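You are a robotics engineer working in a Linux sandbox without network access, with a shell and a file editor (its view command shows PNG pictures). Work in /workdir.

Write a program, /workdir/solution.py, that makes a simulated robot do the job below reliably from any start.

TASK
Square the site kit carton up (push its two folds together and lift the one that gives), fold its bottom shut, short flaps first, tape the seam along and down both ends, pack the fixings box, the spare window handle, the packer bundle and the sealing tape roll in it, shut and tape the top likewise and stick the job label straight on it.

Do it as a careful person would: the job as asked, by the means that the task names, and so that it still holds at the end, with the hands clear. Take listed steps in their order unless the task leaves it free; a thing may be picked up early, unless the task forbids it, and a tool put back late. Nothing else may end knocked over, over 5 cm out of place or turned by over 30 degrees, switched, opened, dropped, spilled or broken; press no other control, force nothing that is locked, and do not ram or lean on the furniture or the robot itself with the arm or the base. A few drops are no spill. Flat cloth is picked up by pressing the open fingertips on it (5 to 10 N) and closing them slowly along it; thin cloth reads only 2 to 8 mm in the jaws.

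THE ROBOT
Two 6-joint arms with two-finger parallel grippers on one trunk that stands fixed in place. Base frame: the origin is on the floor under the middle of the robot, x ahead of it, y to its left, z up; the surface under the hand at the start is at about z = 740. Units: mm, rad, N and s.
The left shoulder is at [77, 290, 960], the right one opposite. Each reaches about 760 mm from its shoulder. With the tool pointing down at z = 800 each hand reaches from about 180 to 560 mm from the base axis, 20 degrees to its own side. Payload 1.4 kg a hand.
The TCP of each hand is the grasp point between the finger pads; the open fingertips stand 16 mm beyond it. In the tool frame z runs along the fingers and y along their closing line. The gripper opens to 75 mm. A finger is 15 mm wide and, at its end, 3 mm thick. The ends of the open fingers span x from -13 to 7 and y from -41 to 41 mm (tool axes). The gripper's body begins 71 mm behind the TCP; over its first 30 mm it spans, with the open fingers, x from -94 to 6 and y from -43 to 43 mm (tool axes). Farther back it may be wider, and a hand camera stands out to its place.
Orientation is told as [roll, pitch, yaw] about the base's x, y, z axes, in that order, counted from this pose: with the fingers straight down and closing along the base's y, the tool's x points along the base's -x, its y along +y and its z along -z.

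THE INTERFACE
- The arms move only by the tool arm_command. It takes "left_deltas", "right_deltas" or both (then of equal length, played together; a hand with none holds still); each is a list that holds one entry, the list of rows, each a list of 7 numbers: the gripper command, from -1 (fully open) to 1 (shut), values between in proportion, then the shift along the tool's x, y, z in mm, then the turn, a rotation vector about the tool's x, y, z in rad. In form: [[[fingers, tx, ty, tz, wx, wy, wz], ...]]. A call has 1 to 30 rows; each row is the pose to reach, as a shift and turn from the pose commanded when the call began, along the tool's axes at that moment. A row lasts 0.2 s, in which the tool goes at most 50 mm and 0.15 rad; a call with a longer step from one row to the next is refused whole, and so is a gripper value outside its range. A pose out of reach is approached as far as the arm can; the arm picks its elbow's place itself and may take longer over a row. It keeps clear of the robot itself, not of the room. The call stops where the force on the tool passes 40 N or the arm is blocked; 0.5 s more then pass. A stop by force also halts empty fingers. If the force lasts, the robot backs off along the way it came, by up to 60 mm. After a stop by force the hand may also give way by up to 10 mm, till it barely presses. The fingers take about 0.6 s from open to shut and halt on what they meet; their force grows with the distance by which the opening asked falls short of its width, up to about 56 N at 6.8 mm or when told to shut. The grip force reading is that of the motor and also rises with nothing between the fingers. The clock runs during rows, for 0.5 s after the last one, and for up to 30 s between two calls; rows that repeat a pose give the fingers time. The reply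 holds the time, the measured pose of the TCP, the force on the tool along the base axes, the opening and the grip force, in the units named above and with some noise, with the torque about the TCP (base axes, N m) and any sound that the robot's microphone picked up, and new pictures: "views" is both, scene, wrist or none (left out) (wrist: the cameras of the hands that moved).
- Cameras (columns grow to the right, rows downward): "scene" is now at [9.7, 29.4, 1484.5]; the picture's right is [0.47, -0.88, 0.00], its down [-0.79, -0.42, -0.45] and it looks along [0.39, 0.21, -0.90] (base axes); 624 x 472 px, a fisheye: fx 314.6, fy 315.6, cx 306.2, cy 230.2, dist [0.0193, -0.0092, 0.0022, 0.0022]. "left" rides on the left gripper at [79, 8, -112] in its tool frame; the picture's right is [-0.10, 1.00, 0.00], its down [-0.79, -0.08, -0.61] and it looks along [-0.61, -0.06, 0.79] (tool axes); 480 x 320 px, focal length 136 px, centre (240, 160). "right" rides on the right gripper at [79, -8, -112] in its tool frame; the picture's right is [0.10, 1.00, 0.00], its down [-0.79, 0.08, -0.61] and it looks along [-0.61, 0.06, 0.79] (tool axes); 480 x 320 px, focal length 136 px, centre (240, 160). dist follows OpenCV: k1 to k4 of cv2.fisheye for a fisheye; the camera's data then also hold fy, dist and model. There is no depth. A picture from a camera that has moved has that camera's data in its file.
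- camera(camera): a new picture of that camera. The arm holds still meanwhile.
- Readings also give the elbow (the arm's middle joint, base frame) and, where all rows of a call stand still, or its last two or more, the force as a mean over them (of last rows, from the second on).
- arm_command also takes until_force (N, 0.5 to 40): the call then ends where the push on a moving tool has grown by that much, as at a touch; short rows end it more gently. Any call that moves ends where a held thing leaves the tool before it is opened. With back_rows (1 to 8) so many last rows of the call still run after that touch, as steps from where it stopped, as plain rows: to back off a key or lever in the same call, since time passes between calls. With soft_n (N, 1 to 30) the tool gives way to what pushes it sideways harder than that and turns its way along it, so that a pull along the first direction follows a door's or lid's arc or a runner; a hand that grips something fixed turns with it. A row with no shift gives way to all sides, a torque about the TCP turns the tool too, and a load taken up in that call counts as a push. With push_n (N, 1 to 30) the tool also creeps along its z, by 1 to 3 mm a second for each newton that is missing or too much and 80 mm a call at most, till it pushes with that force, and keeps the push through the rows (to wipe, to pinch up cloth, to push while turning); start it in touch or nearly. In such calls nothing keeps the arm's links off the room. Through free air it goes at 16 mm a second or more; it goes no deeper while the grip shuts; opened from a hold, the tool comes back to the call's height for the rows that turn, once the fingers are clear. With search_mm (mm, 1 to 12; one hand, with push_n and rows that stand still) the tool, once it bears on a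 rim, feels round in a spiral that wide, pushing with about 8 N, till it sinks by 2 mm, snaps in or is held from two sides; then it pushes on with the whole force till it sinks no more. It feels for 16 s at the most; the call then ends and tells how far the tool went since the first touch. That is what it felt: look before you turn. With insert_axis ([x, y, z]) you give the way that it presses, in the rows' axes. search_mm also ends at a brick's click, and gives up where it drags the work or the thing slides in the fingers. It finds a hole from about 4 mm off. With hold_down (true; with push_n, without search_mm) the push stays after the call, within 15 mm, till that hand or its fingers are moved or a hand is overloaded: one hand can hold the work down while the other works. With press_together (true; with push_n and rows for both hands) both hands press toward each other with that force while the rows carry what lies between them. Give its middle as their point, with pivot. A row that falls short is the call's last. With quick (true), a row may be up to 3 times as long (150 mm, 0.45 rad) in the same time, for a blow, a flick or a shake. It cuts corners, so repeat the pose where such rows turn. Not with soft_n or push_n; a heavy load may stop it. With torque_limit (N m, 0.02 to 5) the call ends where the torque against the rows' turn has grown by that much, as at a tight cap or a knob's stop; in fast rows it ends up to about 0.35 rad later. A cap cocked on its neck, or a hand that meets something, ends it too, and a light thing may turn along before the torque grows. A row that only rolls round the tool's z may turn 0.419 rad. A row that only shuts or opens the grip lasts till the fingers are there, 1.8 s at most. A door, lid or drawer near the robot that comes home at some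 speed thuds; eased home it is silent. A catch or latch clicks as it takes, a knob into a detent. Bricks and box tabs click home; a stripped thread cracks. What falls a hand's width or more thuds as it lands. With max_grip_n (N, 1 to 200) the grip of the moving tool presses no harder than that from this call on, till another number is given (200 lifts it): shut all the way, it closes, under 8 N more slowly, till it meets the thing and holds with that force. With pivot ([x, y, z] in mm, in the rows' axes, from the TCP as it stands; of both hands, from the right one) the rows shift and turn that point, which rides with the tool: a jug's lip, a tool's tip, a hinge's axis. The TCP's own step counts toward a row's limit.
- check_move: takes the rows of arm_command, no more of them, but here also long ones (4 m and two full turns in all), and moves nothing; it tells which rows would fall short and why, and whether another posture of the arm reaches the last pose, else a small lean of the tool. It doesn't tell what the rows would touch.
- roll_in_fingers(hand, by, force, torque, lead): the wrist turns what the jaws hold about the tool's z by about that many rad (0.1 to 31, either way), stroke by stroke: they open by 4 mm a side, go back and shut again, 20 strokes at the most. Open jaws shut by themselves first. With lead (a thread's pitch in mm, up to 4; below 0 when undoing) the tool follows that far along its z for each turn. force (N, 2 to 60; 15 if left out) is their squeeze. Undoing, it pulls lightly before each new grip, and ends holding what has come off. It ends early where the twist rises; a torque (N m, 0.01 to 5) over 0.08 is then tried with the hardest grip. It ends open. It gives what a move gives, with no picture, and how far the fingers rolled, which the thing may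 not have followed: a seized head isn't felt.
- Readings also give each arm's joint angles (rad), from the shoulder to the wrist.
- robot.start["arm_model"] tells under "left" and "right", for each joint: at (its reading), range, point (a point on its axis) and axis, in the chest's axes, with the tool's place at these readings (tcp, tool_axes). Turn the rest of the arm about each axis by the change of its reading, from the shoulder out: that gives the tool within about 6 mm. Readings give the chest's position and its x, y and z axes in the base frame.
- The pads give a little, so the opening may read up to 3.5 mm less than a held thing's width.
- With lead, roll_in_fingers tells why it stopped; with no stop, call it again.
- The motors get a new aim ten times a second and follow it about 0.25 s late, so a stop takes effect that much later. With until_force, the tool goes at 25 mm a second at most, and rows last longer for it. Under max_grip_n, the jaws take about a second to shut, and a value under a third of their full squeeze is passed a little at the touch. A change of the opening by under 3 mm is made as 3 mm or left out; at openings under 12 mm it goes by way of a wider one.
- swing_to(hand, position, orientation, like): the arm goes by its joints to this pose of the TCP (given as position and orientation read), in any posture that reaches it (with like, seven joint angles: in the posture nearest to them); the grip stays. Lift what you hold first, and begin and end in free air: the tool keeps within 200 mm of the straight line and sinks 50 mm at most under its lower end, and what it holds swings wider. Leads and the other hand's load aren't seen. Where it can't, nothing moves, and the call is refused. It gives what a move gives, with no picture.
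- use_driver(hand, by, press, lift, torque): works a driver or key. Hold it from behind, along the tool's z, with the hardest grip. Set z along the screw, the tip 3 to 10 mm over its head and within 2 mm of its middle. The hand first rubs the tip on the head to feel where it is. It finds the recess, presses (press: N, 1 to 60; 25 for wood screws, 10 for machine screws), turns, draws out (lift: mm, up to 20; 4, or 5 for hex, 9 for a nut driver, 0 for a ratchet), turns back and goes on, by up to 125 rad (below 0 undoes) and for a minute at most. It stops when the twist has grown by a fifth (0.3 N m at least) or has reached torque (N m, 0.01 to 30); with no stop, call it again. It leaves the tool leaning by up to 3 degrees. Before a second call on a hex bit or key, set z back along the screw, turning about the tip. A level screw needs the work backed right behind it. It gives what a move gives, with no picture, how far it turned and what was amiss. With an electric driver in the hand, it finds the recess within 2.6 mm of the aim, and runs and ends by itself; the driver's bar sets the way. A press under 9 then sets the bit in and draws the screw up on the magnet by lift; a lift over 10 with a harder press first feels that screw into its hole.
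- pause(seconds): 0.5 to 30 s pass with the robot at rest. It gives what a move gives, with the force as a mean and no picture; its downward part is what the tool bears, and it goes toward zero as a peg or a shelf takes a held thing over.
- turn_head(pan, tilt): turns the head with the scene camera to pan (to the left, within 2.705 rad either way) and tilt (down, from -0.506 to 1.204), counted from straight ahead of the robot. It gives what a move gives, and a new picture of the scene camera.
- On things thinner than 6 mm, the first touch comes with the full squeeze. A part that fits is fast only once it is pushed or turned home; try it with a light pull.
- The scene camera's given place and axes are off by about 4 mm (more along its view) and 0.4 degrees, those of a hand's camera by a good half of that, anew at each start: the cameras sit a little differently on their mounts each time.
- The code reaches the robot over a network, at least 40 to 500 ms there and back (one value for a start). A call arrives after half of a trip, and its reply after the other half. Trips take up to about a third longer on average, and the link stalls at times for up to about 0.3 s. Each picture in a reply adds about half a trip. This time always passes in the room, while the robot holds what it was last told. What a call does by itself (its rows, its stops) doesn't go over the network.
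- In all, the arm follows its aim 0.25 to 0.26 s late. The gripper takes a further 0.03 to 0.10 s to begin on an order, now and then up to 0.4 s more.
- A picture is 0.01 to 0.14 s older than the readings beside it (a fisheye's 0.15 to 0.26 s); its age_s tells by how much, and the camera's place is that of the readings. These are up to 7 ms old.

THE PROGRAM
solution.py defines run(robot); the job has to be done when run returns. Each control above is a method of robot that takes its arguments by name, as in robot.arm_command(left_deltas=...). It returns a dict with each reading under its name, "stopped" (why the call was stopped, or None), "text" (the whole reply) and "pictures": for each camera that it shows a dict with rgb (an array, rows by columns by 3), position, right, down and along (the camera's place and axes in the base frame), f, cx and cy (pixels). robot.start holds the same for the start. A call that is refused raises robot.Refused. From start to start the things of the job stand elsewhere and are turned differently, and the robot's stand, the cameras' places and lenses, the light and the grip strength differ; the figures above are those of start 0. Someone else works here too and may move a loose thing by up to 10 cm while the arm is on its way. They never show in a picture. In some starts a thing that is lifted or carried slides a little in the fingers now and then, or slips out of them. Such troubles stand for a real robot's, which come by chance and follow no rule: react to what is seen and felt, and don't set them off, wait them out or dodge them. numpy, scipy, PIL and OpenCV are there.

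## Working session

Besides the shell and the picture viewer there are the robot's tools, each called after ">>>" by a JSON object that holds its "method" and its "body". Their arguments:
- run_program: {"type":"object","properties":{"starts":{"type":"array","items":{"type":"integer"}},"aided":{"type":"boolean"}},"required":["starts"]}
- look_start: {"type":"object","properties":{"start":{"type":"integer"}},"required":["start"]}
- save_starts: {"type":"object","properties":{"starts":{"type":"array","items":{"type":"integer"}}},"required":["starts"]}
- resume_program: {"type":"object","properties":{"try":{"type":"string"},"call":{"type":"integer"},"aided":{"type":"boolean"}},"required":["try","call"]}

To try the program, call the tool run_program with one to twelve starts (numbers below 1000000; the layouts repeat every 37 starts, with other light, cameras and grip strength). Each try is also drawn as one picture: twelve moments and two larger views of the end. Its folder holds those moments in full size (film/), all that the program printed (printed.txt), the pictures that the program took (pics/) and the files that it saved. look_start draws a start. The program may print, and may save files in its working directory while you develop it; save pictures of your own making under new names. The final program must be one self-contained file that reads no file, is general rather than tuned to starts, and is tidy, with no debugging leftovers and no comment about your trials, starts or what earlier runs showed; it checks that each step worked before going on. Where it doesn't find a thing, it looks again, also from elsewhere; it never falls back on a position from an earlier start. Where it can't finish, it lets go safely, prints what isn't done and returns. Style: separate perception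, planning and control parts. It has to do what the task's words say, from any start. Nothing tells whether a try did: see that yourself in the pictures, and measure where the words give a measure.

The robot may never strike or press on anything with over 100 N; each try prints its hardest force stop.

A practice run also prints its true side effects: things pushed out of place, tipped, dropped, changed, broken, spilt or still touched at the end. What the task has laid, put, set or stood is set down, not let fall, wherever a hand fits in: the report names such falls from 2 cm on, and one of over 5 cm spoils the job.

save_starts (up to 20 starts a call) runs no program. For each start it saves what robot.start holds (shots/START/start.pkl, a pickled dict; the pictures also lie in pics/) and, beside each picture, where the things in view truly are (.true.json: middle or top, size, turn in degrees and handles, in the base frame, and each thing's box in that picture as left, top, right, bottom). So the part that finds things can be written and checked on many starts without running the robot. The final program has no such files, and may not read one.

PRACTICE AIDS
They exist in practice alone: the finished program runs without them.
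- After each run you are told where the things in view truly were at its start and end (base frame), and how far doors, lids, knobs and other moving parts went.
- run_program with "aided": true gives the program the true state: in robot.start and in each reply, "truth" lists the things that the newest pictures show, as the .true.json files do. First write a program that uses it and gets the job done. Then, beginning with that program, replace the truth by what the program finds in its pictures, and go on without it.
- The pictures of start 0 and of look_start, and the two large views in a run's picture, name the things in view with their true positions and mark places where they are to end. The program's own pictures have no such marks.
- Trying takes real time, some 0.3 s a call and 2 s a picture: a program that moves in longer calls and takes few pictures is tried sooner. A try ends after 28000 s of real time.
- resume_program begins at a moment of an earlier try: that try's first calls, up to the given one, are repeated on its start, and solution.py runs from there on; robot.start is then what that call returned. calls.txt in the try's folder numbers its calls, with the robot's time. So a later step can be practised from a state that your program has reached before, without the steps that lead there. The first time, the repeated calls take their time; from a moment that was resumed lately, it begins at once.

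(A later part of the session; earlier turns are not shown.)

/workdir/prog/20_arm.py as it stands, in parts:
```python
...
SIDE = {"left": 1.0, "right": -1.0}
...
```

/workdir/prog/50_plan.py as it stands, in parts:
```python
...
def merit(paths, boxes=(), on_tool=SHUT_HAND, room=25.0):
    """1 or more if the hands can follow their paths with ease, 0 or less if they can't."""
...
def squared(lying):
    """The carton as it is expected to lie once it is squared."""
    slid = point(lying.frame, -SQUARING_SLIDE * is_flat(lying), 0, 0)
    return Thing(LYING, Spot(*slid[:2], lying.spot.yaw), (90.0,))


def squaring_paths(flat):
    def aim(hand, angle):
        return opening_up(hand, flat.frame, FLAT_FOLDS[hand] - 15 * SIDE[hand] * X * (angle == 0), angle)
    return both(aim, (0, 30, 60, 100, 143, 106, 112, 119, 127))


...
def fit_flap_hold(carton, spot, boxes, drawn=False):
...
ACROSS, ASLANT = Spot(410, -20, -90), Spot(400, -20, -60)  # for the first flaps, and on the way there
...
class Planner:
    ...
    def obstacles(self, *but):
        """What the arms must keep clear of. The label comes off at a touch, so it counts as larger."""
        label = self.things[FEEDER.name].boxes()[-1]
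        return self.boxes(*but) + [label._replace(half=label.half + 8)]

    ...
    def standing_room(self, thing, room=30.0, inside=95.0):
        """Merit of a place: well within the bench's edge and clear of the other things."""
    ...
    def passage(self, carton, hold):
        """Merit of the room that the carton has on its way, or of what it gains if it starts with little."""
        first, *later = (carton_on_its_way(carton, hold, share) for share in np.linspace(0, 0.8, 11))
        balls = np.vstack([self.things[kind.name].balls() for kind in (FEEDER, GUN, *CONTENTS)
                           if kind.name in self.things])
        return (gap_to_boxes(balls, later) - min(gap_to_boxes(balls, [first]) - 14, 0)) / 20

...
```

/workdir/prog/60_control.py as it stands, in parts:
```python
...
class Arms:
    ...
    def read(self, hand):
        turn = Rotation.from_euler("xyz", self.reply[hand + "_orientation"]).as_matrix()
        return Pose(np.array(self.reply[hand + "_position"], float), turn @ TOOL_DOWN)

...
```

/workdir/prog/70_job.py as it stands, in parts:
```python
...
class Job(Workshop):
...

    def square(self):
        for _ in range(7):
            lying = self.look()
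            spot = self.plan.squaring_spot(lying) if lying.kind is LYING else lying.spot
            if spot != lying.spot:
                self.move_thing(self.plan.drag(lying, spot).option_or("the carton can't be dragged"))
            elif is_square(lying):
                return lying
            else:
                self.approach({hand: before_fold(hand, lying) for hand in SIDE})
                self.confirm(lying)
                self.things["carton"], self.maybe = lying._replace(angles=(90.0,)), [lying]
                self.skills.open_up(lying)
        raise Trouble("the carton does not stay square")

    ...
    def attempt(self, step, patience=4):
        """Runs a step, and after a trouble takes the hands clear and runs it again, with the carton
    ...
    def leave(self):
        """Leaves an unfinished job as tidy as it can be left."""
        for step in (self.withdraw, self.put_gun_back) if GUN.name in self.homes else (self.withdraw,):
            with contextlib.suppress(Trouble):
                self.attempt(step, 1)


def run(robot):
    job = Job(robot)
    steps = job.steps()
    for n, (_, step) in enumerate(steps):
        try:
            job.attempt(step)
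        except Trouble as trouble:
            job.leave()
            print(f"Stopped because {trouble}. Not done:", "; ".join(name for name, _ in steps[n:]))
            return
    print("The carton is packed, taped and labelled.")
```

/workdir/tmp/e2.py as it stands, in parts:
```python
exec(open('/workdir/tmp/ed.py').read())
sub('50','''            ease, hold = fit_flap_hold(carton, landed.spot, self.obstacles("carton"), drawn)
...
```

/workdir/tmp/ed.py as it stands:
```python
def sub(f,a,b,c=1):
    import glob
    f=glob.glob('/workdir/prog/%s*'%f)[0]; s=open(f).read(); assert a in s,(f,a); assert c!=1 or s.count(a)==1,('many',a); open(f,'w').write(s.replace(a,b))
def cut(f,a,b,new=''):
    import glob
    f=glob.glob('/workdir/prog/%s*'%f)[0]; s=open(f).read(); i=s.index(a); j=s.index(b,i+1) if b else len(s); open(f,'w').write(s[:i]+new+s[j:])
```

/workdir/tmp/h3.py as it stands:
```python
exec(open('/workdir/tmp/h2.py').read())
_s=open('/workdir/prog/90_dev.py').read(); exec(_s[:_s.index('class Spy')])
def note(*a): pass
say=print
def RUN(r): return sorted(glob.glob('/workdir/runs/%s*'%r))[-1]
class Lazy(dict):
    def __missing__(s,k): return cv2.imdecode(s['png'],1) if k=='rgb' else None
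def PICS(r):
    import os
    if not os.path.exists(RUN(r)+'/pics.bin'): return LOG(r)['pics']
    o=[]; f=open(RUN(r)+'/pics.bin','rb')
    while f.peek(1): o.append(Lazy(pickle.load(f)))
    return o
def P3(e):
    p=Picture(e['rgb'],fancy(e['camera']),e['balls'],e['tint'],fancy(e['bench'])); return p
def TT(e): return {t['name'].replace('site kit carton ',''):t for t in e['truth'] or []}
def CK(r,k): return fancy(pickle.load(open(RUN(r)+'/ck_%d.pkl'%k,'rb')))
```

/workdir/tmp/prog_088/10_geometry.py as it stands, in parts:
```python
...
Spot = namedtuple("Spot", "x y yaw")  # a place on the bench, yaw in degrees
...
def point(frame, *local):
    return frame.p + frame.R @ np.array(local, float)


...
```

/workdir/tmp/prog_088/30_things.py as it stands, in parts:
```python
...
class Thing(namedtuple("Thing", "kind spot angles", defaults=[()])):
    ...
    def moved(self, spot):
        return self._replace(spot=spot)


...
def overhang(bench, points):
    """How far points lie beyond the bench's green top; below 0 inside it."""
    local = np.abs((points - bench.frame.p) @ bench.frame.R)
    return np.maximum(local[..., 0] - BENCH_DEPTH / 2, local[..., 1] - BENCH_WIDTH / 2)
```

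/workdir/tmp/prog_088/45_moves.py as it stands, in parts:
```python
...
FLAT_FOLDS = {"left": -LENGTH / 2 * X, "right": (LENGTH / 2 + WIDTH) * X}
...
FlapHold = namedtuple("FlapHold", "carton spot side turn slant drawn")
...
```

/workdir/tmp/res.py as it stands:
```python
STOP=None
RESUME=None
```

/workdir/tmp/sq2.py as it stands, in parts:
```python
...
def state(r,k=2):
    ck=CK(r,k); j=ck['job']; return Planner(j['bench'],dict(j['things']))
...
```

```bash
cd /workdir && sed -n 330,650p prog/50_plan.py; cat tmp/pl.out | cut -c1-330
```

```text
        spots = self.facing_left_arm(range(int(self.front) + 30, 590, 14),
                                     range(min(int(self.left) - 16, 400), 150, -7))
        spots = sorted((spot for spot in spots if not self.in_the_way(thing.moved(spot), 6)), key=order)
        return first_good((self.parking(thing, spots, count=120, room=room) for room in (14, 6)), 0.3)

    def in_the_way(self, thing, margin=0.0):
        nearest = min(solid.points[:, 1].min() for solid in thing.solids())
        return nearest < np.clip(self.left - 190, 130, 215) + margin

    def askew(self, thing):
        """How far the handle is turned from the only way round that it can be packed."""
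        wanted, = self.facing_left_arm(thing.spot[:1], thing.spot[1:2])
        return wrap(thing.spot.yaw - wanted.yaw) if thing.kind is HANDLE else 0.0

    def clearing(self):
        """The next transfer or drag that makes room for the work, or None if there is none."""
        def away(thing):
            return apart(thing.spot, shoulder("left"))

        def ways():
            yield from map(self.storing, strays)
            for thing in (thing for thing in strays if away(thing) > 500 or abs(self.askew(thing)) > 85):
                spots = self.facing_left_arm(range(int(self.front) + 30, 480, 20), range(140, -41, -20),
                                             np.clip(self.askew(thing), -70, 70))
                yield self.parking(thing, spots, count=150)
                for aside in (40, 20, 0, -20, 60, -40) if away(thing) > 450 else ():
                    yield self.drag(thing, Spot(thing.spot.x - 110, thing.spot.y + aside, thing.spot.yaw))

        items = [self.things[kind.name] for kind in CONTENTS if kind.name in self.things]
        strays = [thing for thing in items
                  if self.in_the_way(thing) or away(thing) > 570 or abs(self.askew(thing)) > 65]
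        return first_good(ways(), 0.5).option

    def into_carton(self, thing):
        carton = self.things["carton"]
        return self.transfer(thing, berths(carton, thing.kind), grasps(thing.kind), open_walls(carton), ("left",))

    def packing(self, kind):
        """The transfer of a thing into the carton, or else to where it can be taken better, or None."""
        thing = self.things[kind.name]
        best = self.into_carton(thing)
        if best.merit < 0.35:
            spots = self.facing_left_arm(range(int(self.front) + 30, 500, 30),
                                         range(min(int(self.left) - 25, 400), -120, -20))
            nearer = self.parking(thing, spots, lambda parked: self.into_carton(parked).merit > best.merit + 0.2, 4)
            best = nearer if nearer.option else best
        return best.option

    def to_hand(self, gun):
        return merit(grip_paths("right", gun.frame, TAPING_GRASP, HOVER), self.around(GUN.name), hand_balls(47), 10)

    def gun_nearer(self):
        gun = self.things[GUN.name]
        way = bearing((400 - gun.spot.x, -450 - gun.spot.y, 0))
        spots = [Spot(*(gun.frame.p + far * heading(way + turn))[:2], gun.spot.yaw)
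                 for far in (130, 80) for turn in (0, 20, -20, 40, -40, 60, 80)]
        return first_good((self.drag(gun, spot) for spot in spots), 0.5)

    def gun_to_hand(self):
        """A transfer that lays the gun so that it can be taken for taping, even if it lands a
        little off, or else a drag that brings it nearer."""
        def suits(gun):
            return all(self.to_hand(gun.moved(Spot(*np.add(gun.spot, off)))) >= 1
                       for off in ((0, 0, 0), (16, -20, 0), (8, -8, 6), (8, -8, -6)))

        spots = [Spot(x, y, bearing((x, y, 0) - shoulder("right")) + turn)
                 for x in range(int(self.front) + 50, 520, 25) for y in range(-700, -359, 25)
                 for turn in (75, 90, 105)]
        spots.sort(key=lambda spot: apart(spot, self.things[GUN.name].spot) + spot.y)
        best = self.parking(self.things[GUN.name], spots, suits, 25)
        return best if best.option else self.gun_nearer()

    def gun_home(self, home):
        """A transfer to the gun's own place, or as little short of it as the arm's reach demands."""
        gun, out = self.things[GUN.name], bearing(pose_of(home).p - shoulder("right"))
        turn = np.clip(wrap(out - home.yaw), -1, 1)
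        spots = [Spot(*(pose_of(home).p - short * heading(out))[:2], home.yaw + 0.6 * short * turn)
                 for short in (0, 10, 20)]
        return self.transfer(gun, [pose_of(spot) for spot in spots], grasps(GUN, True), hands=("right",))

    def spot_for(self, thing, merits, spots):
        """Where the thing is now if that will do, else the first of the spots that suits well,
        even if the thing lands a little off it."""
        def arriving(spot):
            there = thing.moved(spot)
            yield from merits(there)
            if thing.kind is UPRIGHT:
                yield 1.3 * fit_hold(carrying(there, spot), self.around("carton")).merit

        def robust(spot):
            yield from arriving(spot)
            for off in ((7, 7, 3), (7, -7, -3), (-7, 0, 0)):
                yield from (value / 0.6 for value in arriving(Spot(*np.add(spot, off))))

        def shunned(spot):
            return any(near(spot, other, 25, 8) for other in self.shunned)

        here = choose([thing], merits).merit
        here = min(here, 0.3) if shunned(thing.spot) else here
        if here >= 0.6:
            return thing.spot
        spots = list(itertools.filterfalse(shunned, spots))
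        best = choose(spots, robust)
        if best.merit < 0.3:
            best = choose(spots, arriving)
        if here > 0 and (best.merit < 1.6 * here or near(best.option, thing.spot, 14, 5)):
            return thing.spot
        return best.option_or("no place suits the " + thing.kind.name)

    def carton_spots(self, yaws, first):
        xs = range(max(345, int(self.front) + 60), 520, 15)[:8]
        return self.grid(xs, range(-160, 161, 20), yaws, first)

    def squaring_spot(self, lying):
        """Where the carton can be squared, if it isn't yet, and then stood up, or a stop on the way there."""
        def reach(there):
            if not is_square(there):
                ends = np.array([point(there.frame, *FLAT_FOLDS[hand] - 25 * SIDE[hand] * X) for hand in SIDE])
                yield -overhang(self.bench, ends).max() / 10
                yield merit(squaring_paths(there), boxes, room=15)
            yield fit_flap_hold(squared(there), ASLANT, boxes).merit * (1 + 2 * is_square(there))

        def merits(there):
            tube = squared(there)
            yield self.standing_room(there._replace(angles=(125.0,)), 10)
            yield self.passage(tube, FlapHold(tube, ACROSS._replace(x=xs[0]), 1, 0, 0, True))
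            yield from reach(there)

        def in_one_drag(there):
            yield from merits(there)
            if there is not lying:
                yield self.drag(lying, there.spot).merit

        def by_way_of(stop):
            yield self.drag(lying, stop).merit
            yield max(self.drag(lying.moved(stop), goal).merit, 0.1 * (not near(stop, lying.spot, 40, 15)))

        boxes = self.obstacles("carton")
        xs = [x for x in (355, 362, 370, *range(380, 520, 20)) if x >= self.front + 55][:7]
        yaws = [lying.spot.yaw + wrap(yaw - lying.spot.yaw) for yaw in (-70, -80, -85, -90, -100, -110)]
        spots = self.grid(xs, range(-225, 1, 25), yaws, lying.spot)
        if not is_flat(lying) and choose([lying], reach).option:
            return lying.spot  # dragging would skew it
        with contextlib.suppress(Trouble):
            return self.spot_for(lying, in_one_drag, spots)
        goal = self.spot_for(lying, merits, spots)
        return choose(spots, by_way_of).option_or("the carton can't be dragged to a place that suits it")

    def drag(self, thing, spot):
        """Which hands press where, and how pitched, to slide a thing to a spot."""
        def path(press):
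            return [pressing_on(press, way[k], up) for k, up in ((0, 40), (0, 0), (2, 0), (4, 0), (4, 40))]

        def pressing(places):
            found = [choose((Press(hand, place, pitch, roll * SIDE[hand]) for pitch in (10, 22, 34, 45, 55, 62)
                             for roll in (1, -1)), lambda press: [merit({hand: path(press)}, boxes, room=12)])
                     for hand, place in places.items()]
            worst = min(choice.merit for choice in found)
            if worst > 0 and len(found) == 2:
                worst = min(worst, (arms_apart(*(path(choice.option) for choice in found)) - 25) / 10)
            return Choice(worst, Drag([choice.option for choice in found], thing, spot))

        boxes = self.obstacles(thing.kind.name)
        way = [between(thing.spot, spot, share) for share in np.linspace(0, 1, 5)]
        if not self.free_to_slide(thing, spot):
            return Choice(0.0, None)
        return first_good(map(pressing, press_places(thing, spot)), 1.0)

    def passage(self, carton, hold):
        """Merit of the room that the carton has on its way, or of what it gains if it starts with little."""
        first, *later = (carton_on_its_way(carton, hold, share) for share in np.linspace(0, 0.8, 11))
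        balls = np.vstack([self.things[kind.name].balls() for kind in (FEEDER, GUN, *CONTENTS)
                           if kind.name in self.things])
        return (gap_to_boxes(balls, later) - min(gap_to_boxes(balls, [first]) - 14, 0)) / 20

    def shift(self, carton, hold_for, landings, merits=lambda landed: ()):
        """The best of some ways for the carton to land, with the hold that takes it there."""
        def all_merits(landed):
            yield self.standing_room(landed)
            yield self.passage(carton, hold_for(carton, landed.spot))
            yield fit_hold(hold_for(carton, landed.spot), boxes).merit
            yield from merits(landed)

        boxes = self.around("carton")
        best = choose(landings, all_merits)
        return best._replace(option=best.option and Shift(
            fit_hold(hold_for(carton, best.option.spot), boxes).option, best.option))

    def stand_up(self, lying):
        """Stands the carton where its first flaps can be folded, or else on the way there."""
        def landing(wanted, merits):
            def all_merits(landed):
                yield from merits(landed)
                yield self.by_flap(lying, landed).merit

            spots = self.carton_spots((wanted.yaw, wanted.yaw + 10), wanted)[:120]
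            return choose((Thing(UPSIDE_DOWN, spot, OPEN) for spot in spots), all_merits)

        ways = (ACROSS, self.short_flap_merits), (ASLANT, lambda landed: [self.standing_room(landed)])
        best = first_good(itertools.starmap(landing, ways), 0.8)
        return self.by_flap(lying, best.option_or("no place is found to stand the carton"))

    def by_flap(self, carton, landed):
        def way(drawn):
            reach, hold = fit_flap_hold(carton, landed.spot, self.obstacles("carton"), drawn)
            return Choice(hold and min(reach, self.passage(carton, hold)) or 0.0, Shift(hold, landed))

        return first_good(map(way, (False, True) if carton.kind is LYING else (False,)), 0.8)

    def carry(self, carton, spot):
        """The first of one or two shifts that take the standing carton to a spot."""
        def straight(start):
            return self.shift(start, carrying, [start.moved(spot)])

        if carton.kind is UPSIDE_DOWN and max(carton.angles[2:]) < 15:
            best = self.by_flap(carton, carton.moved(spot))
            if best.merit >= 0.5:
                return best
        best = straight(carton)
        if best.merit < 0.5 and carton.kind is UPSIDE_DOWN and min(carton.angles) > 75:
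            best = max(best, self.shift(carton, functools.partial(carrying, lift=FEEDER_HEIGHT + 40),
                                        [carton.moved(spot)]), key=lambda choice: choice.merit)
        halfway = between(carton.spot, spot, 0.5)
        by_ends = carton.spot.yaw < -50 and carton.kind is not ON_END
        if best.merit < 0.5:
            stops = self.carton_spots((-38, -46, -54) if by_ends else (halfway.yaw, -3), halfway)[:160]
            best = max(best, self.shift(carton, functools.partial(carrying, by_ends=by_ends),
                                        map(carton.moved, stops), lambda stop: [straight(stop).merit]),
                       key=lambda choice: choice.merit)
        return best

    def short_flap_merits(self, carton):
        yield self.standing_room(carton, inside=68.0)
        yield merit(short_flap_paths(carton), self.around("carton"))

    def crease(self, carton, side):
        def merits(crease):
            ways = (0, 55), (0, 0), (CREASED, 0), (CREASE_REST, 55)
            yield merit({crease.hand: [creasing(crease, carton, *way) for way in ways]}, self.around("carton"))

        hands = ("right", "left")[::side]
        return choose((Crease(hand, side, turn) for turn in (20, 35, 50) for hand in hands), merits)

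    def folding_spot(self, carton):
        def merits(there):
            yield from self.short_flap_merits(there)
            if there is not carton and carton.kind is UPSIDE_DOWN:
                yield self.by_flap(carton, there).merit

        if carton.kind is UPRIGHT:
            return self.spot_for(carton, merits, self.carton_spots((-14, -19, -24), ALONG))
        return self.spot_for(carton, merits, self.carton_spots((-80, -90, -98), ACROSS))

    def taping_spot(self, carton):
        gun = np.vstack([carried(Thing(GUN, carton.spot), TAPING_GRASP), hand_balls(GRIPS[GUN].width)])

        def merits(carton):
            paths = taping_paths(carton)
            yield self.standing_room(carton, inside=80.0)
            yield (66 - droop_under_gun(paths["right"][0].pose)) / 14  # more would overtax the arm
            yield merit(long_flap_paths(carton), self.around("carton"))
            yield merit(paths, self.around("carton", GUN.name), gun, 18)
            yield from (self.crease(carton, side).merit for side in uncreased(carton))

        return self.spot_for(carton, merits, self.carton_spots((-7, -14, -19, -24, -30), ALONG))

    def packing_spot(self, carton):
        def merits(carton):
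            yield self.standing_room(carton, 40, 62.0)
            yield from packing_merits(carton)

        return self.spot_for(carton, merits, self.carton_spots((-20,), carton.spot))

    def spot_aside(self, carton):
        def merits(there):
            yield ramp(-there.spot.y, 20, 100)
            yield self.standing_room(there)

        return self.spot_for(carton, merits, self.carton_spots((-20,), carton.spot))

    def tipping_spot(self, carton, tipping):
        def merits(there):
            yield self.standing_room(there)
            yield fit_hold(tipping(there, there.spot), self.around("carton")).merit

        return self.spot_for(carton, merits, self.carton_spots((-12, 0), carton.spot))

    def tip_on_end(self, carton):
        def onward(on_end):
            yield fit_hold(tipping_upright(on_end, on_end.spot), self.around("carton")).merit

        spot = self.tipping_spot(carton, tipping_on_end)
        if spot != carton.spot:
            return self.carry(carton, spot)
        spots = self.carton_spots((-12, 0), Spot(420, carton.spot.y / 2, -12))[:90]
        return self.shift(carton, tipping_on_end, (Thing(ON_END, spot) for spot in spots), onward)

    def tip_upright(self, carton):
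        spots = self.carton_spots((-20, -10, 0), Spot(400, carton.spot.y, -20))[:90]
        best = self.shift(carton, tipping_upright, (Thing(UPRIGHT, spot, OPEN) for spot in spots))
        return best if best.merit > 0.25 else self.carry(carton, self.tipping_spot(carton, tipping_upright))

    def labelling(self, carton):
        feeder, fixed = self.things[FEEDER.name], self.around("carton")
        around = boxes_of([carton, self.things[LEAFLET.name]]) + bench_top(8)

        def merits(pinch):
            yield merit(laying_paths(pinch, carton), fixed, room=15)
            yield merit(label_paths(pinch, feeder), around, hand_balls(30), 15)

        return choose((Pinch(hand, turn, roll, place)
                       for turn in (0, -15, 15, -30, 30, -45, 45, -60, 60) for hand in SIDE
                       for roll in (1, -1) for place in LABEL_PLACES), merits)

    def labelling_spot(self, carton):
        def merits(carton):
            yield self.standing_room(carton, 15)
            yield self.labelling(carton).merit

        return self.spot_for(carton, merits, self.carton_spots((-25, 0), carton.spot)[::3])
 0 fr259 F 486,-178,-76 w(0/0) p(0/0) s(0/0) drag 440,-175,-80(3.7) up 405, -20,-90(2.1 52/24) T >F420, -40,-19(2.6) t(0/0)459,-575, 40(1.2) E >450, -60,-12(1.8) end 420, -40,-12(1.6) upr 405, -40,-20(1.6) P >360,   0,-20(1.0) 1.0 f(18/0) 1.0 w(18/0) 0.6 p(40/0) 1.1 s(0/0) S >450, -40,-24(1.0) T t(0/0) L l -30(1.2) t 1 0 0 0 1 0
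 1 fr207 F 480, -70,-103 f(0/0) w(0/0) p(0/0) s(0/0) drag 400, -75,-90(3.7) up 405, -20,-90(1.1 52/24) T >F420, -40,-19(3.5) t(0/0)482,-525, 47(2.2) E >450, -60,-12(1.8) end 420, -40,-12(1.6) upr 405, -40,-20(1.6) P >360,   0,-20(1.0) 1.0 f(18/0) 1.0 w(18/0) 1.0 p(40/0) 1.0 s(0/0) S >450, -40,-24(1.0) T >405,   0, -7(2.2) t(0/0)
 2 fr258 F 486,-290,-106 f(0/0) w(0/0) pR(31/9) s(0/0) drag 440,-225,-90(2.3) up 405, -20,-90(2.4 52/24) T >F420, -40,-19(1.9) t(0/0)408,-625, 32(2.1) E >405, -20,  0(1.5) end 420,   0,  0(1.2) upr 390,   0,-20(1.3) P 0.6 f(9/0) 1.0 w(18/0) 0.7 p(40/0) 1.1 s(0/0) S T >435, -60,-19(1.2) t(0/0) L >375,-120,-25(1.4) l -60(1.0) t 2 
 3 fr313 F 455, -35,-91 f(0/0) p(30/0) up 403, -20,-90(2.1 52/24) T >F418, -40,-19(3.8) t(0/0)488,-525, 47(2.2) E >433, -40,  0(1.5) end 448, -40,-12(1.0) upr 418, -40,-20(1.2) P >418, 100,-20(1.2) 1.0 f(18/0) 1.0 w(18/0) 1.0 p(40/0) 1.1 s(0/0) S >448, -40,-24(1.7) T t(0/0) L l 0(1.1) t 0 0 0 0 1 1 12 1 0 0
```

```bash
cd /workdir && cat tmp/sq2.py | head -40; cat tmp/sq4.py | head -60; cat prog/90_dev.py prog/95_exp.py; cat build.sh
```

```text
exec(open('/workdir/tmp/h3.py').read())
def state(r,k=2):
    ck=CK(r,k); j=ck['job']; return Planner(j['bench'],dict(j['things']))
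def show(P,c,xs,ys,yaws):
    boxes=P.obstacles('carton'); x0=max(355,int(P.front)+55)
    for yaw in yaws:
      for x in xs:
        o=''
        for y in ys:
            t=c.moved(Spot(x,y,yaw)); tube=Thing(LYING,Spot(*point(t.frame,-42,0,0)[:2],yaw),(90.,))
            m=[merit(squaring_paths(t),boxes,room=15),P.standing_room(t._replace(angles=(125.,)),10),P.passage(tube,FlapHold(tube,ACROSS._replace(x=x0),1,0,0)),fit_flap_hold(tube,ASLANT,boxes).merit]
            m.append(P.drag(c,t.spot).merit)
            o+=' | %d '%y+' '.join('%4.1f'%np.clip(v,-9,9) for v in m)
        print(yaw,x,o)
if __name__=='__main__':
  for r,s in (('378',(378,-227,-69)),('401',(355,-74,-69)),('398',(384,-194,-102))):
    P=state('083_start'+r,1); c=P.things['carton'].moved(Spot(*s)); P.things['carton']=c
    print(r,'front %.0f'%P.front,np.round(P.things['label feeder'].spot),np.round(P.things['tape gun'].spot),'squaring/room/passage/hold/drag')
    show(P,c,(355,380),(-150,-190,-225,-260),(-70,-85,-100))
exec(open('/workdir/tmp/h4.py').read())
def f(s): return '%3.0f,%4.0f,%3.0f'%tuple(s)
def go(n):
    L=LAY[n]; T=dict(L['things']); P=Planner(L['bench'],T); o='%2d fr%3.0f F %s'%(n,P.front,f(T['carton'].spot))
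    for k in range(10):
        tr=P.clearing()
        if not tr: break
        if isinstance(tr,Drag): T[tr.thing.kind.name]=tr.thing.moved(tr.spot)
        else: T[tr.thing.kind.name]=Thing(tr.thing.kind,Spot(*tr.target.p[:2],bearing(tr.target.R[:,0])))
    c0=T['carton']; rng=np.random.default_rng(n); worst=0
    for rep in range(REPS):
        c=c0.moved(Spot(*np.add(c0.spot,rng.normal(0,1,3)*(3,3,1)))); o+=' |'
        try:
            for j in range(8):
                T['carton']=c; t0=time.process_time(); s=P.squaring_spot(c); worst=max(worst,time.process_time()-t0)
                if s!=c.spot:
                    o+=' d' if is_flat(c) else ' DRAGTUBE(%s>%s)'%(f(c.spot),f(s)); c=c.moved(Spot(*np.add(s,rng.normal(0,1,3)*(3.5,3.5,1.5))))
                    if not is_flat(c): c=c._replace(angles=(rng.choice([60.,85.]),))
                elif is_square(c): break
                else:
                    o+=' s'; c=Thing(LYING,Spot(*point(c.frame,-rng.normal(45,12)*is_flat(c),rng.normal(0,4),0)[:2],c.spot.yaw+rng.normal(0,2.2)),(rng.normal(92,2),))
            else: o+=' LOOP'
            T['carton']=c; t0=time.process_time(); m,sh=P.stand_up(c); worst=max(worst,time.process_time()-t0); o+=' u%.1f%s'%(m,'D'*sh.hold.drawn)
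        except Trouble as e: o+=' FAIL %r at %s'%(e,f(c.spot))
    return o+' t%.0f'%worst
REPS=int(os.environ.get('REPS',3)) if 'os' in dir() else 3
import os; REPS=int(os.environ.get('REPS',3))
if __name__=='__main__':
    from multiprocessing import Pool
    with Pool(2) as p:
        for o in p.imap(go,[int(a) for a in sys.argv[1:]] or range(37)): print(o,flush=True)
import pickle, traceback, time
np.set_printoptions(precision=1, suppress=True, linewidth=170)
ALLKINDS={k:v for k,v in list(globals().items()) if isinstance(v,Kind)}
def plain(x):
    if isinstance(x,Kind): return ('#kind',[k for k,v in ALLKINDS.items() if v is x][0])
    if isinstance(x,tuple) and hasattr(x,'_fields'): return ('#nt',type(x).__name__,[plain(v) for v in x])
    if isinstance(x,Camera): return ('#cam',plain(x.pose),x.focal,x.centre,x.distortion)
    if isinstance(x,dict): return {k:plain(v) for k,v in x.items() if k not in ('pictures','robot','arms','eyes','skills','arm_model','text')}
    if isinstance(x,(list,tuple)): return type(x)(plain(v) for v in x)
    return x
def fancy(x):
    if isinstance(x,tuple) and len(x) and isinstance(x[0],str) and x[0][:1]=='#':
        if x[0]=='#kind': return ALLKINDS[x[1]]
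        if x[0]=='#cam': return Camera(fancy(x[1]),*x[2:])
        return globals()[x[1]](*[fancy(v) for v in x[2]])
    if isinstance(x,dict): return {k:fancy(v) for k,v in x.items()}
    if isinstance(x,(list,tuple)): return type(x)(fancy(v) for v in x)
    return x
class Spy:
    def __init__(s,robot): s.r=robot; s.start=robot.start; s.Refused=robot.Refused; s.n=0; s.T={}; s.calls=[]; s.pics=[]; s.notes=[]; s.job=None; s.raw=None
    def __getattr__(s,name):
        def call(**k):
            r=getattr(s.r,name)(**k); s.n+=1; s.raw=r
            for t in r.get('truth') or []: s.T[t['name'].replace('site kit carton ','')]=t
            if 'left_position' in r:
                import sys; f=sys._getframe(1); st=[]
                while f: st.append('%s:%d'%(f.f_code.co_name,f.f_lineno)); f=f.f_back
                s.calls.append(dict(told=s.job and plain(dict(s.job.arms.told)),n=s.n,name=name,stack=st[:8],reply=plain({a:b for a,b in r.items() if a!='truth'})))
            return r
        return call
SPY=None
def note(*a):
    SPY.notes.append('#%d '%SPY.n+' '.join('%.2f'%x if isinstance(x,float) else str(x) for x in a))
def say(*a): note(*a); print(SPY.notes[-1])
_take=Eyes.take
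def take(self,name):
    p,g=_take(self,name); j=SPY.job
    flush()
    SPY.pics.append(dict(n=SPY.n,cam=name,png=cv2.imencode('.png',np.asarray(SPY.raw['pictures'][name]['rgb'],np.uint8),[cv2.IMWRITE_PNG_COMPRESSION,1])[1],picture=p,given=plain(g),things=plain(j.things),bench=plain(j.bench),truth=SPY.raw.get('truth'),step=SPY.step,q={h:self.arms.joints(h) for h in SIDE},read=plain({h:self.arms.read(h) for h in SIDE}),cal=plain(self.arms.calibration)))
    return p,g
Eyes.take=take
def state(job): return plain(dict(job=vars(job),A=vars(job.arms),E=vars(job.eyes),n=SPY.n,T=SPY.T))
def flush():
    while SPY.pics:
        e=SPY.pics.pop()
        with open('pics.bin','ab') as f: pickle.dump(dict(e,picture=None,camera=plain(e['picture'].camera),balls=e['picture'].arms,tint=e['picture'].tint),f)
def dump():
    flush(); pickle.dump(dict(calls=SPY.calls,notes=SPY.notes),open('log.pkl','wb')); open('notes.txt','w').write('\n'.join(SPY.notes)+'\n')
def run(robot):
    global SPY
    SPY=Spy(robot); job=SPY.job=Job(SPY); at=None; SPY.step=''
    if RESUME:
        d=fancy(pickle.loads(RESUME)); vars(job).update(d['job']); vars(job.arms).update(d['A']); vars(job.eyes).update(d['E']); SPY.n=d['n']; SPY.T=d['T']; at=d['at']; job.eyes.bench=job.bench
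    try:
        for k,(name,step) in enumerate(dev_steps(job)):
            if at is not None and k<=at: continue
            SPY.step=name; t0=time.process_time(); job.attempt(step,TRIES); note('== %d %s'%(k,name),'cpu',time.process_time()-t0,'clock',job.arms.reply['clock'])
            try: pickle.dump(dict(state(job),at=k),open('ck_%d.pkl'%k,'wb'))
            except Exception as e: say('no checkpoint',repr(e))
            if STOP is not None and k>=STOP: break
        say('ended after',k,name)
    except Exception as e:
        say('FAILED in',k,name,repr(e)); note(traceback.format_exc()); print(traceback.format_exc().splitlines()[-3])
    finally: dump()
TRIES=3
def dev_steps(job): return job.steps()
_follow=Skills.follow
def follow(self,paths,step=6.0,stay=0):
    n=max(len(p) for p in paths.values())
    if SPY.step not in FILM or n<7 or n>15: return _follow(self,paths,step,stay)
    for k in range(0,n,2):
        m=_follow(self,{h:p[min(k,len(p)-1):k+2] for h,p in paths.items()},step,stay if k>=n-2 else 0)
        SPY.job.eyes.take('scene')
    return m
Skills.follow=follow
FILM=[]
_go=Taping.go
def go(self,*a,**k):
    r=_go(self,*a,**k)
    SPY.k=SPY.k+1 if 'k' in vars(SPY) else 1
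    if SNAP and SPY.k%SNAP==0: SPY.job.eyes.take('scene')
    return r
Taping.go=go
SNAP=6

_bend=Skills.bend_flaps
def bend(self,on_flap,*a):
    f=self.follow; k=[0]
    def fo(*a,**kw):
        r=f(*a,**kw); k[0]+=1
        if BSNAP and k[0]%BSNAP==0: SPY.job.eyes.take('scene')
        return r
    self.follow=fo
    try: return _bend(self,on_flap,*a)
    finally: del self.follow
Skills.bend_flaps=bend
BSNAP=3
#!/bin/sh
# build.sh final | build.sh dev [STOP [RUN CK]]
if [ "$1" = final ]; then cat prog/[0-8]*.py > solution.py; exit; fi
python3 - "$@" <<'P' > tmp/res.py
import sys,glob,pickle
print('STOP=%s'%(sys.argv[2] if len(sys.argv)>2 else None))
if len(sys.argv)>4:
    r=sorted(glob.glob('runs/%s*'%sys.argv[3]))[-1]; b=open(r+'/ck_%s.pkl'%sys.argv[4],'rb').read()
    print('RESUME=%r'%b); print(r,'call',pickle.loads(b)['n'],file=sys.stderr)
else: print('RESUME=None')
P
cat prog/[0-9]*.py tmp/res.py > solution.py; python3 -m py_compile solution.py
```

```bash
cd /workdir && cat > tmp/sq5.py <<'E'
exec(open('/workdir/tmp/sq2.py').read().split("if __name__")[0])
P=state('088_start492',1); c=P.things['carton']
print('front',P.front,{n:np.round(t.spot).tolist() for n,t in P.things.items()})
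boxes=P.obstacles('carton')
x0=max(355,int(P.front)+55)
for yaw in (-70,-80,-90,-100):
  for x in (420,440,460,480,500):
    o=''
    for y in (-225,-175,-125,-75,-25):
        t=c.moved(Spot(x,y,yaw)); tube=squared(t)
        ends=np.array([point(t.frame, *FLAT_FOLDS[hand] - 25 * SIDE[hand] * X) for hand in SIDE])
        m=[-overhang(P.bench,ends).max()/10,merit(squaring_paths(t),boxes,room=15),P.standing_room(t._replace(angles=(125.,)),10),P.passage(tube,FlapHold(tube,ACROSS._replace(x=x0),1,0,0,True)),fit_flap_hold(tube,ASLANT,boxes).merit]
        o+=' | %d '%y+' '.join('%4.1f'%np.clip(v,-9,9) for v in m)
    print(yaw,x,o)
E
OMP_NUM_THREADS=1 python3 tmp/sq5.py; grep -v find runs/088_start492/notes.txt | head -40 | cut -c1-250
```

```text
front 354.76331575240306 {'leaflet': [927.0, -273.0, 6.0], 'carton': [509.0, -261.0, -65.0], 'tape gun': [598.0, -582.0, 34.0], 'label feeder': [724.0, 22.0, 28.0], 'sealing tape roll': [411.0, 122.0, -0.0], 'fixings box': [507.0, 340.0, 3.0], 'window handle': [444.0, 268.0, -3.0], 'packer bundle': [549.0, 207.0, -4.0]}
-70 420  | -225  1.9 -1.4  0.2  0.3  1.0 | -175  1.8  1.2  0.2  0.3  1.4 | -125  1.8  1.0  0.2  0.3  1.4 | -75  1.8  0.2 -4.4 -0.2  1.4 | -25  1.8 -0.6 -9.0  0.9  1.4
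-70 440  | -225  3.9 -2.0  0.6  0.3  1.2 | -175  3.8 -1.4  0.5  0.3  1.7 | -125  3.8  0.9  0.5  0.3  1.1 | -75  3.8  0.2 -3.8 -0.4  1.1 | -25  3.8 -0.9 -8.5  0.9  1.1
-70 460  | -225  5.9 -2.6  0.9  0.3  2.0 | -175  5.8 -2.0  0.9  0.3  1.0 | -125  5.8 -1.5  0.9  0.3  1.7 | -75  5.8  0.1 -3.1 -0.8  1.7 | -25  5.8 -0.9 -7.8  1.1  1.7
-70 480  | -225  7.9 -3.2  1.3  0.3  1.4 | -175  7.8 -2.6  1.3  0.3  2.2 | -125  7.8 -2.2  1.3  0.3  2.2 | -75  7.8 -1.9 -2.4 -0.5  2.2 | -25  7.8 -1.7 -7.1  1.3  2.2
-70 500  | -225  9.0 -3.8  1.6  0.3  1.9 | -175  9.0 -3.2  1.6  0.3  2.3 | -125  9.0 -2.8  1.6  0.3  2.3 | -75  9.0 -2.5 -1.7 -0.2  2.3 | -25  9.0 -2.4 -6.4  1.5  2.3
-80 420  | -225  4.1  1.6  0.3  0.3  1.4 | -175  4.1  2.8  0.3  0.3  1.4 | -125  4.1  1.0  0.3  0.3  1.4 | -75  4.1  0.1 -3.4 -0.0  1.4 | -25  4.1 -1.0 -8.3  0.9  1.4
-80 440  | -225  6.1  1.3  0.7  0.3  1.6 | -175  6.1  2.8  0.7  0.3  2.3 | -125  6.1  1.0  0.7  0.3  2.3 | -75  6.1  0.2 -3.0 -0.0  2.3 | -25  6.1 -1.0 -8.0  1.2  2.3
-80 460  | -225  8.1  0.1  1.0  0.3  1.3 | -175  8.1  1.9  1.0  0.3  1.8 | -125  8.1  1.0  1.0  0.3  1.8 | -75  8.1  0.2 -2.7  0.0  1.8 | -25  8.1 -0.8 -7.6  1.5  1.8
-80 480  | -225  9.0 -1.8  1.4  0.3  1.8 | -175  9.0  0.3  1.4  0.3  2.2 | -125  9.0  1.2  1.4  0.3  2.2 | -75  9.0  0.6 -2.3  0.1  2.2 | -25  9.0  0.4 -7.3  1.7  2.2
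-80 500  | -225  9.0 -2.4  1.8  0.3  1.6 | -175  9.0 -1.7  1.8  0.3  2.3 | -125  9.0  0.1  1.8  0.3  2.3 | -75  9.0  1.0 -2.0  0.3  2.3 | -25  9.0  0.7 -6.9  1.8  2.3
-90 420  | -225  6.5  3.7  0.5  0.3  1.7 | -175  6.5  2.7  0.5  0.3  1.7 | -125  6.5  1.0  0.4  0.3  1.7 | -75  6.4  0.1 -2.8  0.3  1.7 | -25  6.4 -1.0 -7.8  1.4  1.7
-90 440  | -225  8.5  2.6  0.8  0.3  2.3 | -175  8.5  2.8  0.8  0.3  2.3 | -125  8.5  1.0  0.8  0.3  2.3 | -75  8.4  0.2 -2.8  0.3  2.3 | -25  8.4 -0.6 -7.8  1.6  2.3
-90 460  | -225  9.0  1.6  1.2  0.3  1.8 | -175  9.0  3.2  1.2  0.3  1.8 | -125  9.0  1.6  1.2  0.3  1.8 | -75  9.0  1.0 -2.8  0.3  1.8 | -25  9.0  0.7 -7.8  1.7  1.8
-90 480  | -225  9.0  1.0  1.5  0.3  2.3 | -175  9.0  2.7  1.5  0.3  2.3 | -125  9.0  2.6  1.5  0.3  2.3 | -75  9.0  2.2 -2.8  0.3  2.3 | -25  9.0  0.3 -7.8  1.9  2.2
-90 500  | -225  9.0  0.6  1.9  0.3  2.3 | -175  9.0  2.2  1.9  0.3  2.3 | -125  9.0  2.7  1.9  0.3  2.3 | -75  9.0  2.0 -2.8  0.3  2.3 | -25  9.0 -1.6 -6.0  2.0  2.3
-100 420  | -225  1.6  3.1  0.6  0.3  2.0 | -175  1.6  3.4  0.6  0.3  2.0 | -125  1.6  1.6  0.6  0.3  2.0 | -75  1.6  0.5 -3.7  0.6  2.0 | -25  1.6 -0.5 -8.6  1.6  2.0
-100 440  | -225  3.6  1.6  1.0  0.3  1.0 | -175  3.6  3.6  1.0  0.3  1.0 | -125  3.6  2.4  0.9  0.3  1.0 | -75  3.6  1.5 -4.0  0.8  1.0 | -25  3.6  0.4 -9.0  1.8  1.0
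-100 460  | -225  5.6  0.2  1.3  0.3  2.3 | -175  5.6  2.2  1.3  0.3  2.3 | -125  5.6  2.0  0.5  0.3  2.3 | -75  5.6  0.9 -4.4  0.9  2.2 | -25  5.6 -0.8 -8.0  1.9  1.9
-100 480  | -225  7.6 -1.5  1.7  0.3  2.3 | -175  7.6  0.7  1.7  0.3  2.3 | -125  7.6  0.3  0.4  0.3  2.3 | -75  7.6 -1.4 -4.6  1.1  2.3 | -25  7.6 -1.8 -6.0  2.0  2.3
-100 500  | -225  9.0 -2.1  2.0  0.3  1.1 | -175  9.0 -1.4  1.4  0.3  2.3 | -125  9.0 -1.8  0.4  0.3  2.3 | -75  9.0 -2.1 -3.2  1.1  2.3 | -25  9.0 -2.5 -4.0  2.0  2.3
#17 cal left 0.89 1352 [  3.8 -16.1  32.3 -20.2  -0.5 -27.2] [0.5 8.6 0.2]
#29 cal right 0.88 1290 [ 7.5  0.3 19.1 17.1 19.9 -2.4] [5.3 6.9 0.2]
#30 look [('leaf', [927.0, -273.0, 6.0]), ('cart', [509.0, -261.0, -66.0]), ('tape', [598.0, -583.0, 34.0]), ('labe', [724.0, 22.0, 28.0]), ('fixi', [583.0, -15.0, -55.0]), ('wind', [538.0, 181.0, 95.0]), ('pack', [411.0, -23.0, 63.0]), ('seal', [411
#34 confirm fixings box left [ 2.2 -3.4  0.1] 1.00 79
#42 grip fixings box 49.90 [-24.6  21.8  -7.6]
#51 set 49.30 [-10.2   1.9  -6. ]
#55 look [('leaf', [927.0, -273.0, 6.0]), ('cart', [509.0, -261.0, -66.0]), ('tape', [598.0, -582.0, 34.0]), ('labe', [725.0, 22.0, 28.0]), ('wind', [539.0, 190.0, 94.0]), ('pack', [412.0, -23.0, 63.0]), ('seal', [411.0, 122.0, -0.0]), ('fixi', [426.
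#58 confirm window handle left [ 1.9 -3.1 -0.6] 0.87 108
#65 grip window handle 15.50 [ 1.2 -0.7 -0.8]
#73 set 15.50 [0.2 0.1 2.6]
#77 look [('leaf', [927.0, -273.0, 6.0]), ('cart', [509.0, -261.0, -65.0]), ('tape', [598.0, -582.0, 34.0]), ('labe', [724.0, 22.0, 28.0]), ('pack', [411.0, -23.0, 63.0]), ('seal', [411.0, 122.0, -0.0]), ('fixi', [507.0, 340.0, 3.0]), ('wind', [443.0
#80 confirm packer bundle left [ 2.4  1.4 -0.3] 0.85 60
#87 grip packer bundle 28.20 [-1.4  1.6 -4.9]
#96 set 28.20 [-2.2  1.1  0.6]
#100 look [('leaf', [927.0, -273.0, 6.0]), ('cart', [509.0, -261.0, -65.0]), ('tape', [598.0, -582.0, 34.0]), ('labe', [724.0, 22.0, 28.0]), ('seal', [411.0, 122.0, -0.0]), ('fixi', [507.0, 340.0, 3.0]), ('wind', [444.0, 268.0, -3.0]), ('pack', [549.
#100 == 1 make room cpu 2.85 clock 211.20
#101 look [('leaf', [927.0, -273.0, 6.0]), ('cart', [509.0, -261.0, -66.0]), ('tape', [598.0, -582.0, 34.0]), ('labe', [724.0, 22.0, 28.0]), ('seal', [411.0, 122.0, -0.0]), ('fixi', [507.0, 340.0, 3.0]), ('wind', [444.0, 268.0, -3.0]), ('pack', [549.
#107 confirm carton [-0.3 -1.8  0.7] [2.] 0.97 74
#108 follow {'left': [-1.0, 1.0, 3.0], 'right': [3.0, -3.0, 11.0]}
#109 follow {'left': [-3.0, 0.0, 4.0], 'right': [-5.0, -1.0, 1.0]}
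#110 follow {'left': [1.0, -10.0, 4.0], 'right': [19.0, -9.0, 2.0]}
#111 follow {'left': [-3.0, -2.0, 4.0], 'right': [2.0, 0.0, 2.0]}
#112 follow {'left': [-3.0, -1.0, 4.0], 'right': [2.0, 0.0, 2.0]}
#113 follow {'left': [-3.0, -2.0, 3.0], 'right': [1.0, -1.0, 2.0]}
#114 follow {'left': [-6.0, 4.0, -21.0], 'right': [-6.0, 1.0, -11.0]}
#119 look [('leaf', [927.0, -273.0, 6.0]), ('cart', [484.0, -234.0, -79.0]), ('tape', [598.0, -583.0, 34.0]), ('labe', [725.0, 22.0, 29.0]), ('seal', [411.0, 122.0, -0.0]), ('fixi', [507.0, 340.0, 3.0]), ('wind', [444.0, 268.0, -3.0]), ('pack', [549.
#124 confirm carton [-2.5  1.3  0.5] [2.] 0.92 71
#125 follow {'left': [1.0, -2.0, 12.0], 'right': [3.0, -1.0, 6.0]}
#126 follow {'left': [-3.0, 3.0, 3.0], 'right': [-3.0, 2.0, 2.0]}
#127 follow {'left': [-2.0, -4.0, 3.0], 'right': [19.0, -6.0, 2.0]}
#128 follow {'left': [-1.0, -3.0, 3.0], 'right': [5.0, -2.0, 2.0]}
#129 follow {'left': [-1.0, -2.0, 3.0], 'right': [-0.0, -1.0, 2.0]}
#130 follow {'left': [-1.0, -2.0, 3.0], 'right': [-1.0, -1.0, 2.0]}
#131 follow {'left': [-3.0, 4.0, -14.0], 'right': [-5.0, 0.0, -11.0]}
#136 look [('leaf', [927.0, -273.0, 6.0]), ('cart', [480.0, -228.0, -82.0]), ('tape', [598.0, -583.0, 34.0]), ('labe', [724.0, 22.0, 28.0]), ('seal', [411.0, 122.0, -0.0]), ('fixi', [507.0, 340.0, 3.0]), ('wind', [444.0, 268.0, -3.0]), ('pack', [549.
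#141 confirm carton [ 0.6 -0.  -0.3] [2.] 0.85 72
#142 follow {'left': [-1.0, -0.0, 7.0], 'right': [4.0, -1.0, 9.0]}
#143 follow {'left': [-3.0, 2.0, 3.0], 'right': [-4.0, 2.0, 1.0]}
#144 follow {'left': [-4.0, 1.0, 3.0], 'right': [6.0, -2.0, 2.0]}
#145 follow {'left': [-4.0, 1.0, 3.0], 'right': [6.0, -1.0, 2.0]}
```

```bash
cd /workdir && cat > tmp/e3.py <<'E'
exec(open('/workdir/tmp/ed.py').read())
sub('70',"""    def square(self):
        for _ in range(7):""","""    def square(self):
        for _ in range(10):""")
sub('70',"""        except Trouble as trouble:
            job.leave()""","""        except Exception as trouble:
            job.leave()""")
sub('70',"""            with contextlib.suppress(Trouble):
                self.attempt(step, 1)""","""            with contextlib.suppress(Exception):
                self.attempt(step, 1)""")
E
python3 tmp/e3.py; ./build.sh dev; sleep 330; cut -c1-400 tmp/pl.out | grep -cE '^ ?[0-9]+ fr'; grep -E 'FAIL|LEFT|!!' tmp/pl.out | cut -c1-420
```

```text
37
 8 fr265 F 401,-276,-67 f(15/0) w(15/0) p(18/18) s(0/0) drag 370,-225,-80(2.7) !!0.6 up 390,   0,-90(0.6 42/30) T >F360,-160,-19(0.8) !!0.5 t(23/22)364,-675, 24(1.6) E >H375,  80,-12(0.5) !!0.5 end 405,  60,-12(0.9) upr 375,  40,-20(1.0) P 1.0 f(18/0) 1.0 w(18/0) 1.0 p(40/0) 1.1 s(0/0) S >390,  80,-24(1.1) T >420, 100,-24(0.5) !!0.4 t(30/0) L l 30(0.9) t 1 10 6 5 1 5 0 1 10 0
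11 fr363 F 516,-266,-66 f(30/0) w(0/0) p(0/0) s(15/0) drag 460,-225,-90(1.9) up 437, -20,-80(1.8 52/16) T >F422, -80,-19(4.0) !!0.5 t(19/11)437,-600, 36(0.9) E >467, -80,-12(1.2) end 497, -40,-12(1.1) upr 467, -40,-20(1.2) P >437,  60,-20(0.6) 1.0 f(18/0) 1.0 w(18/0) 1.0 p(40/0) 1.1 s(0/0) S >452, -40,-24(0.9) T t(45/0) L >482,-120,-25(1.4) l -60(1.4) t 1 1 0 5 1 1 6 1 0 3
12 fr265 F 463,-284,-80 f(0/0) p(0/0) s(0/0) w(30/0) w(0/0) drag 420,-225,-80(3.0) up 405, -20,-90(1.4 52/24) T >F390,-100,-14(1.9) t(0/0)390,-650, 28(1.2) E >405, -20,  0(1.4) end 420,   0,  0(1.2) upr 390,   0,-20(1.3) P 1.0 f(18/0) 1.0 w(18/0) 1.0 p(40/0) 1.1 s(0/0) S T >420, 120,-19(1.7) !!0.4 t(0/0) L r 45(1.0) t 6 1 0 1 1 2 0 1 8 0
13 fr367 F 474, -98,-60 f(15/0) w(19/12) p(0/0) drag 480,-100,-85(3.8) up 441, -20,-80(1.7 52/16) T >F426,  20,-24(3.4) !!0.5 t(30/0)441,-600, 37(1.0) E >471,  20,-12(1.2) end 501,   0,-12(1.1) upr 471,   0,-20(1.2) P >441,  80,-20(0.6) 1.0 f(18/0) 1.0 w(18/0) 1.0 p(40/0) 1.1 s(0/0) S >456, -60,-24(0.9) T t(15/0) L l 0(1.5) t 1 1 0 5 1 1 9 1 0 0
15 fr367 F 524,-206,-98 f(30/0) w(12/12) p(0/0) s(0/0) drag 500,-175,-90(2.1) up 441, -20,-80(2.1 52/16) T >F426,   0,-24(3.4) !!0.5 t(37/22)441,-600, 37(1.5) E >471,   0,-12(1.2) end 501,   0,-12(1.1) upr 471,   0,-20(1.2) P >426, 100,-20(0.4) 1.0 f(18/0) 1.0 w(18/0) 1.0 p(40/0) 1.1 s(0/0) S >456, -60,-24(0.9) T t(45/0) L l -30(1.1) t 1 0 0 6 1 1 14 1 0 0
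17 fr368 F 536,-121,-89 f(0/0) w(30/0) s(45/0) DRAGr p(45/0) up 443, -20,-80(1.0 52/8) T >F428,   0,-24(3.1) !!0.5 t(30/0)468,-550, 44(2.8) E >473,   0,-12(1.2) end 503,   0,-12(1.1) upr 473,   0,-20(1.2) P >443,  60,-20(0.7) 1.0 f(18/0) 1.0 w(18/0) 1.0 p(40/0) 1.1 s(0/0) S >458, -60,-24(0.9) T >458, -40,-19(0.9) t(15/0) L l -15(1.5) t 3 0 0 5 1 1 7 1 1 0
27 fr258 F 430,-275,-90 f(0/0) wR(15/0) p(15/0) s(0/0) up 405, -20,-90(1.9 52/24) T >F390,-100,-14(1.5) t(30/0)357,-675, 23(1.7) E >405, -20,  0(1.1) end 420,   0,  0(1.2) upr 390,   0,-20(1.1) P 0.6 f(9/0) 1.0 w(18/0) 1.0 p(40/0) 1.1 s(0/0) S T >420, 120,-19(1.5) !!0.4 t(15/0) L r 45(1.0) t 1 0 0 1 1 2 0 1 8 0
33 fr365 F 557,-251,-122 f(15/0) p(15/0) s(0/0) wR(45/0) w(15/0) drag 480,-200,-90(1.2) up 439, -20,-80(2.1 52/16) T >F424,  20,-24(3.5) !!0.5 t(46/11)439,-600, 37(2.0) E >469,  20,-12(1.1) end 499,   0,-12(1.1) upr 469, -20,-20(1.2) P >454,  80,-20(0.9) 1.0 f(18/0) 0.0 FAIL AttributeError("'NoneType' object has no attribute 'thing'") t 5 1 0 5 1 1 8
```

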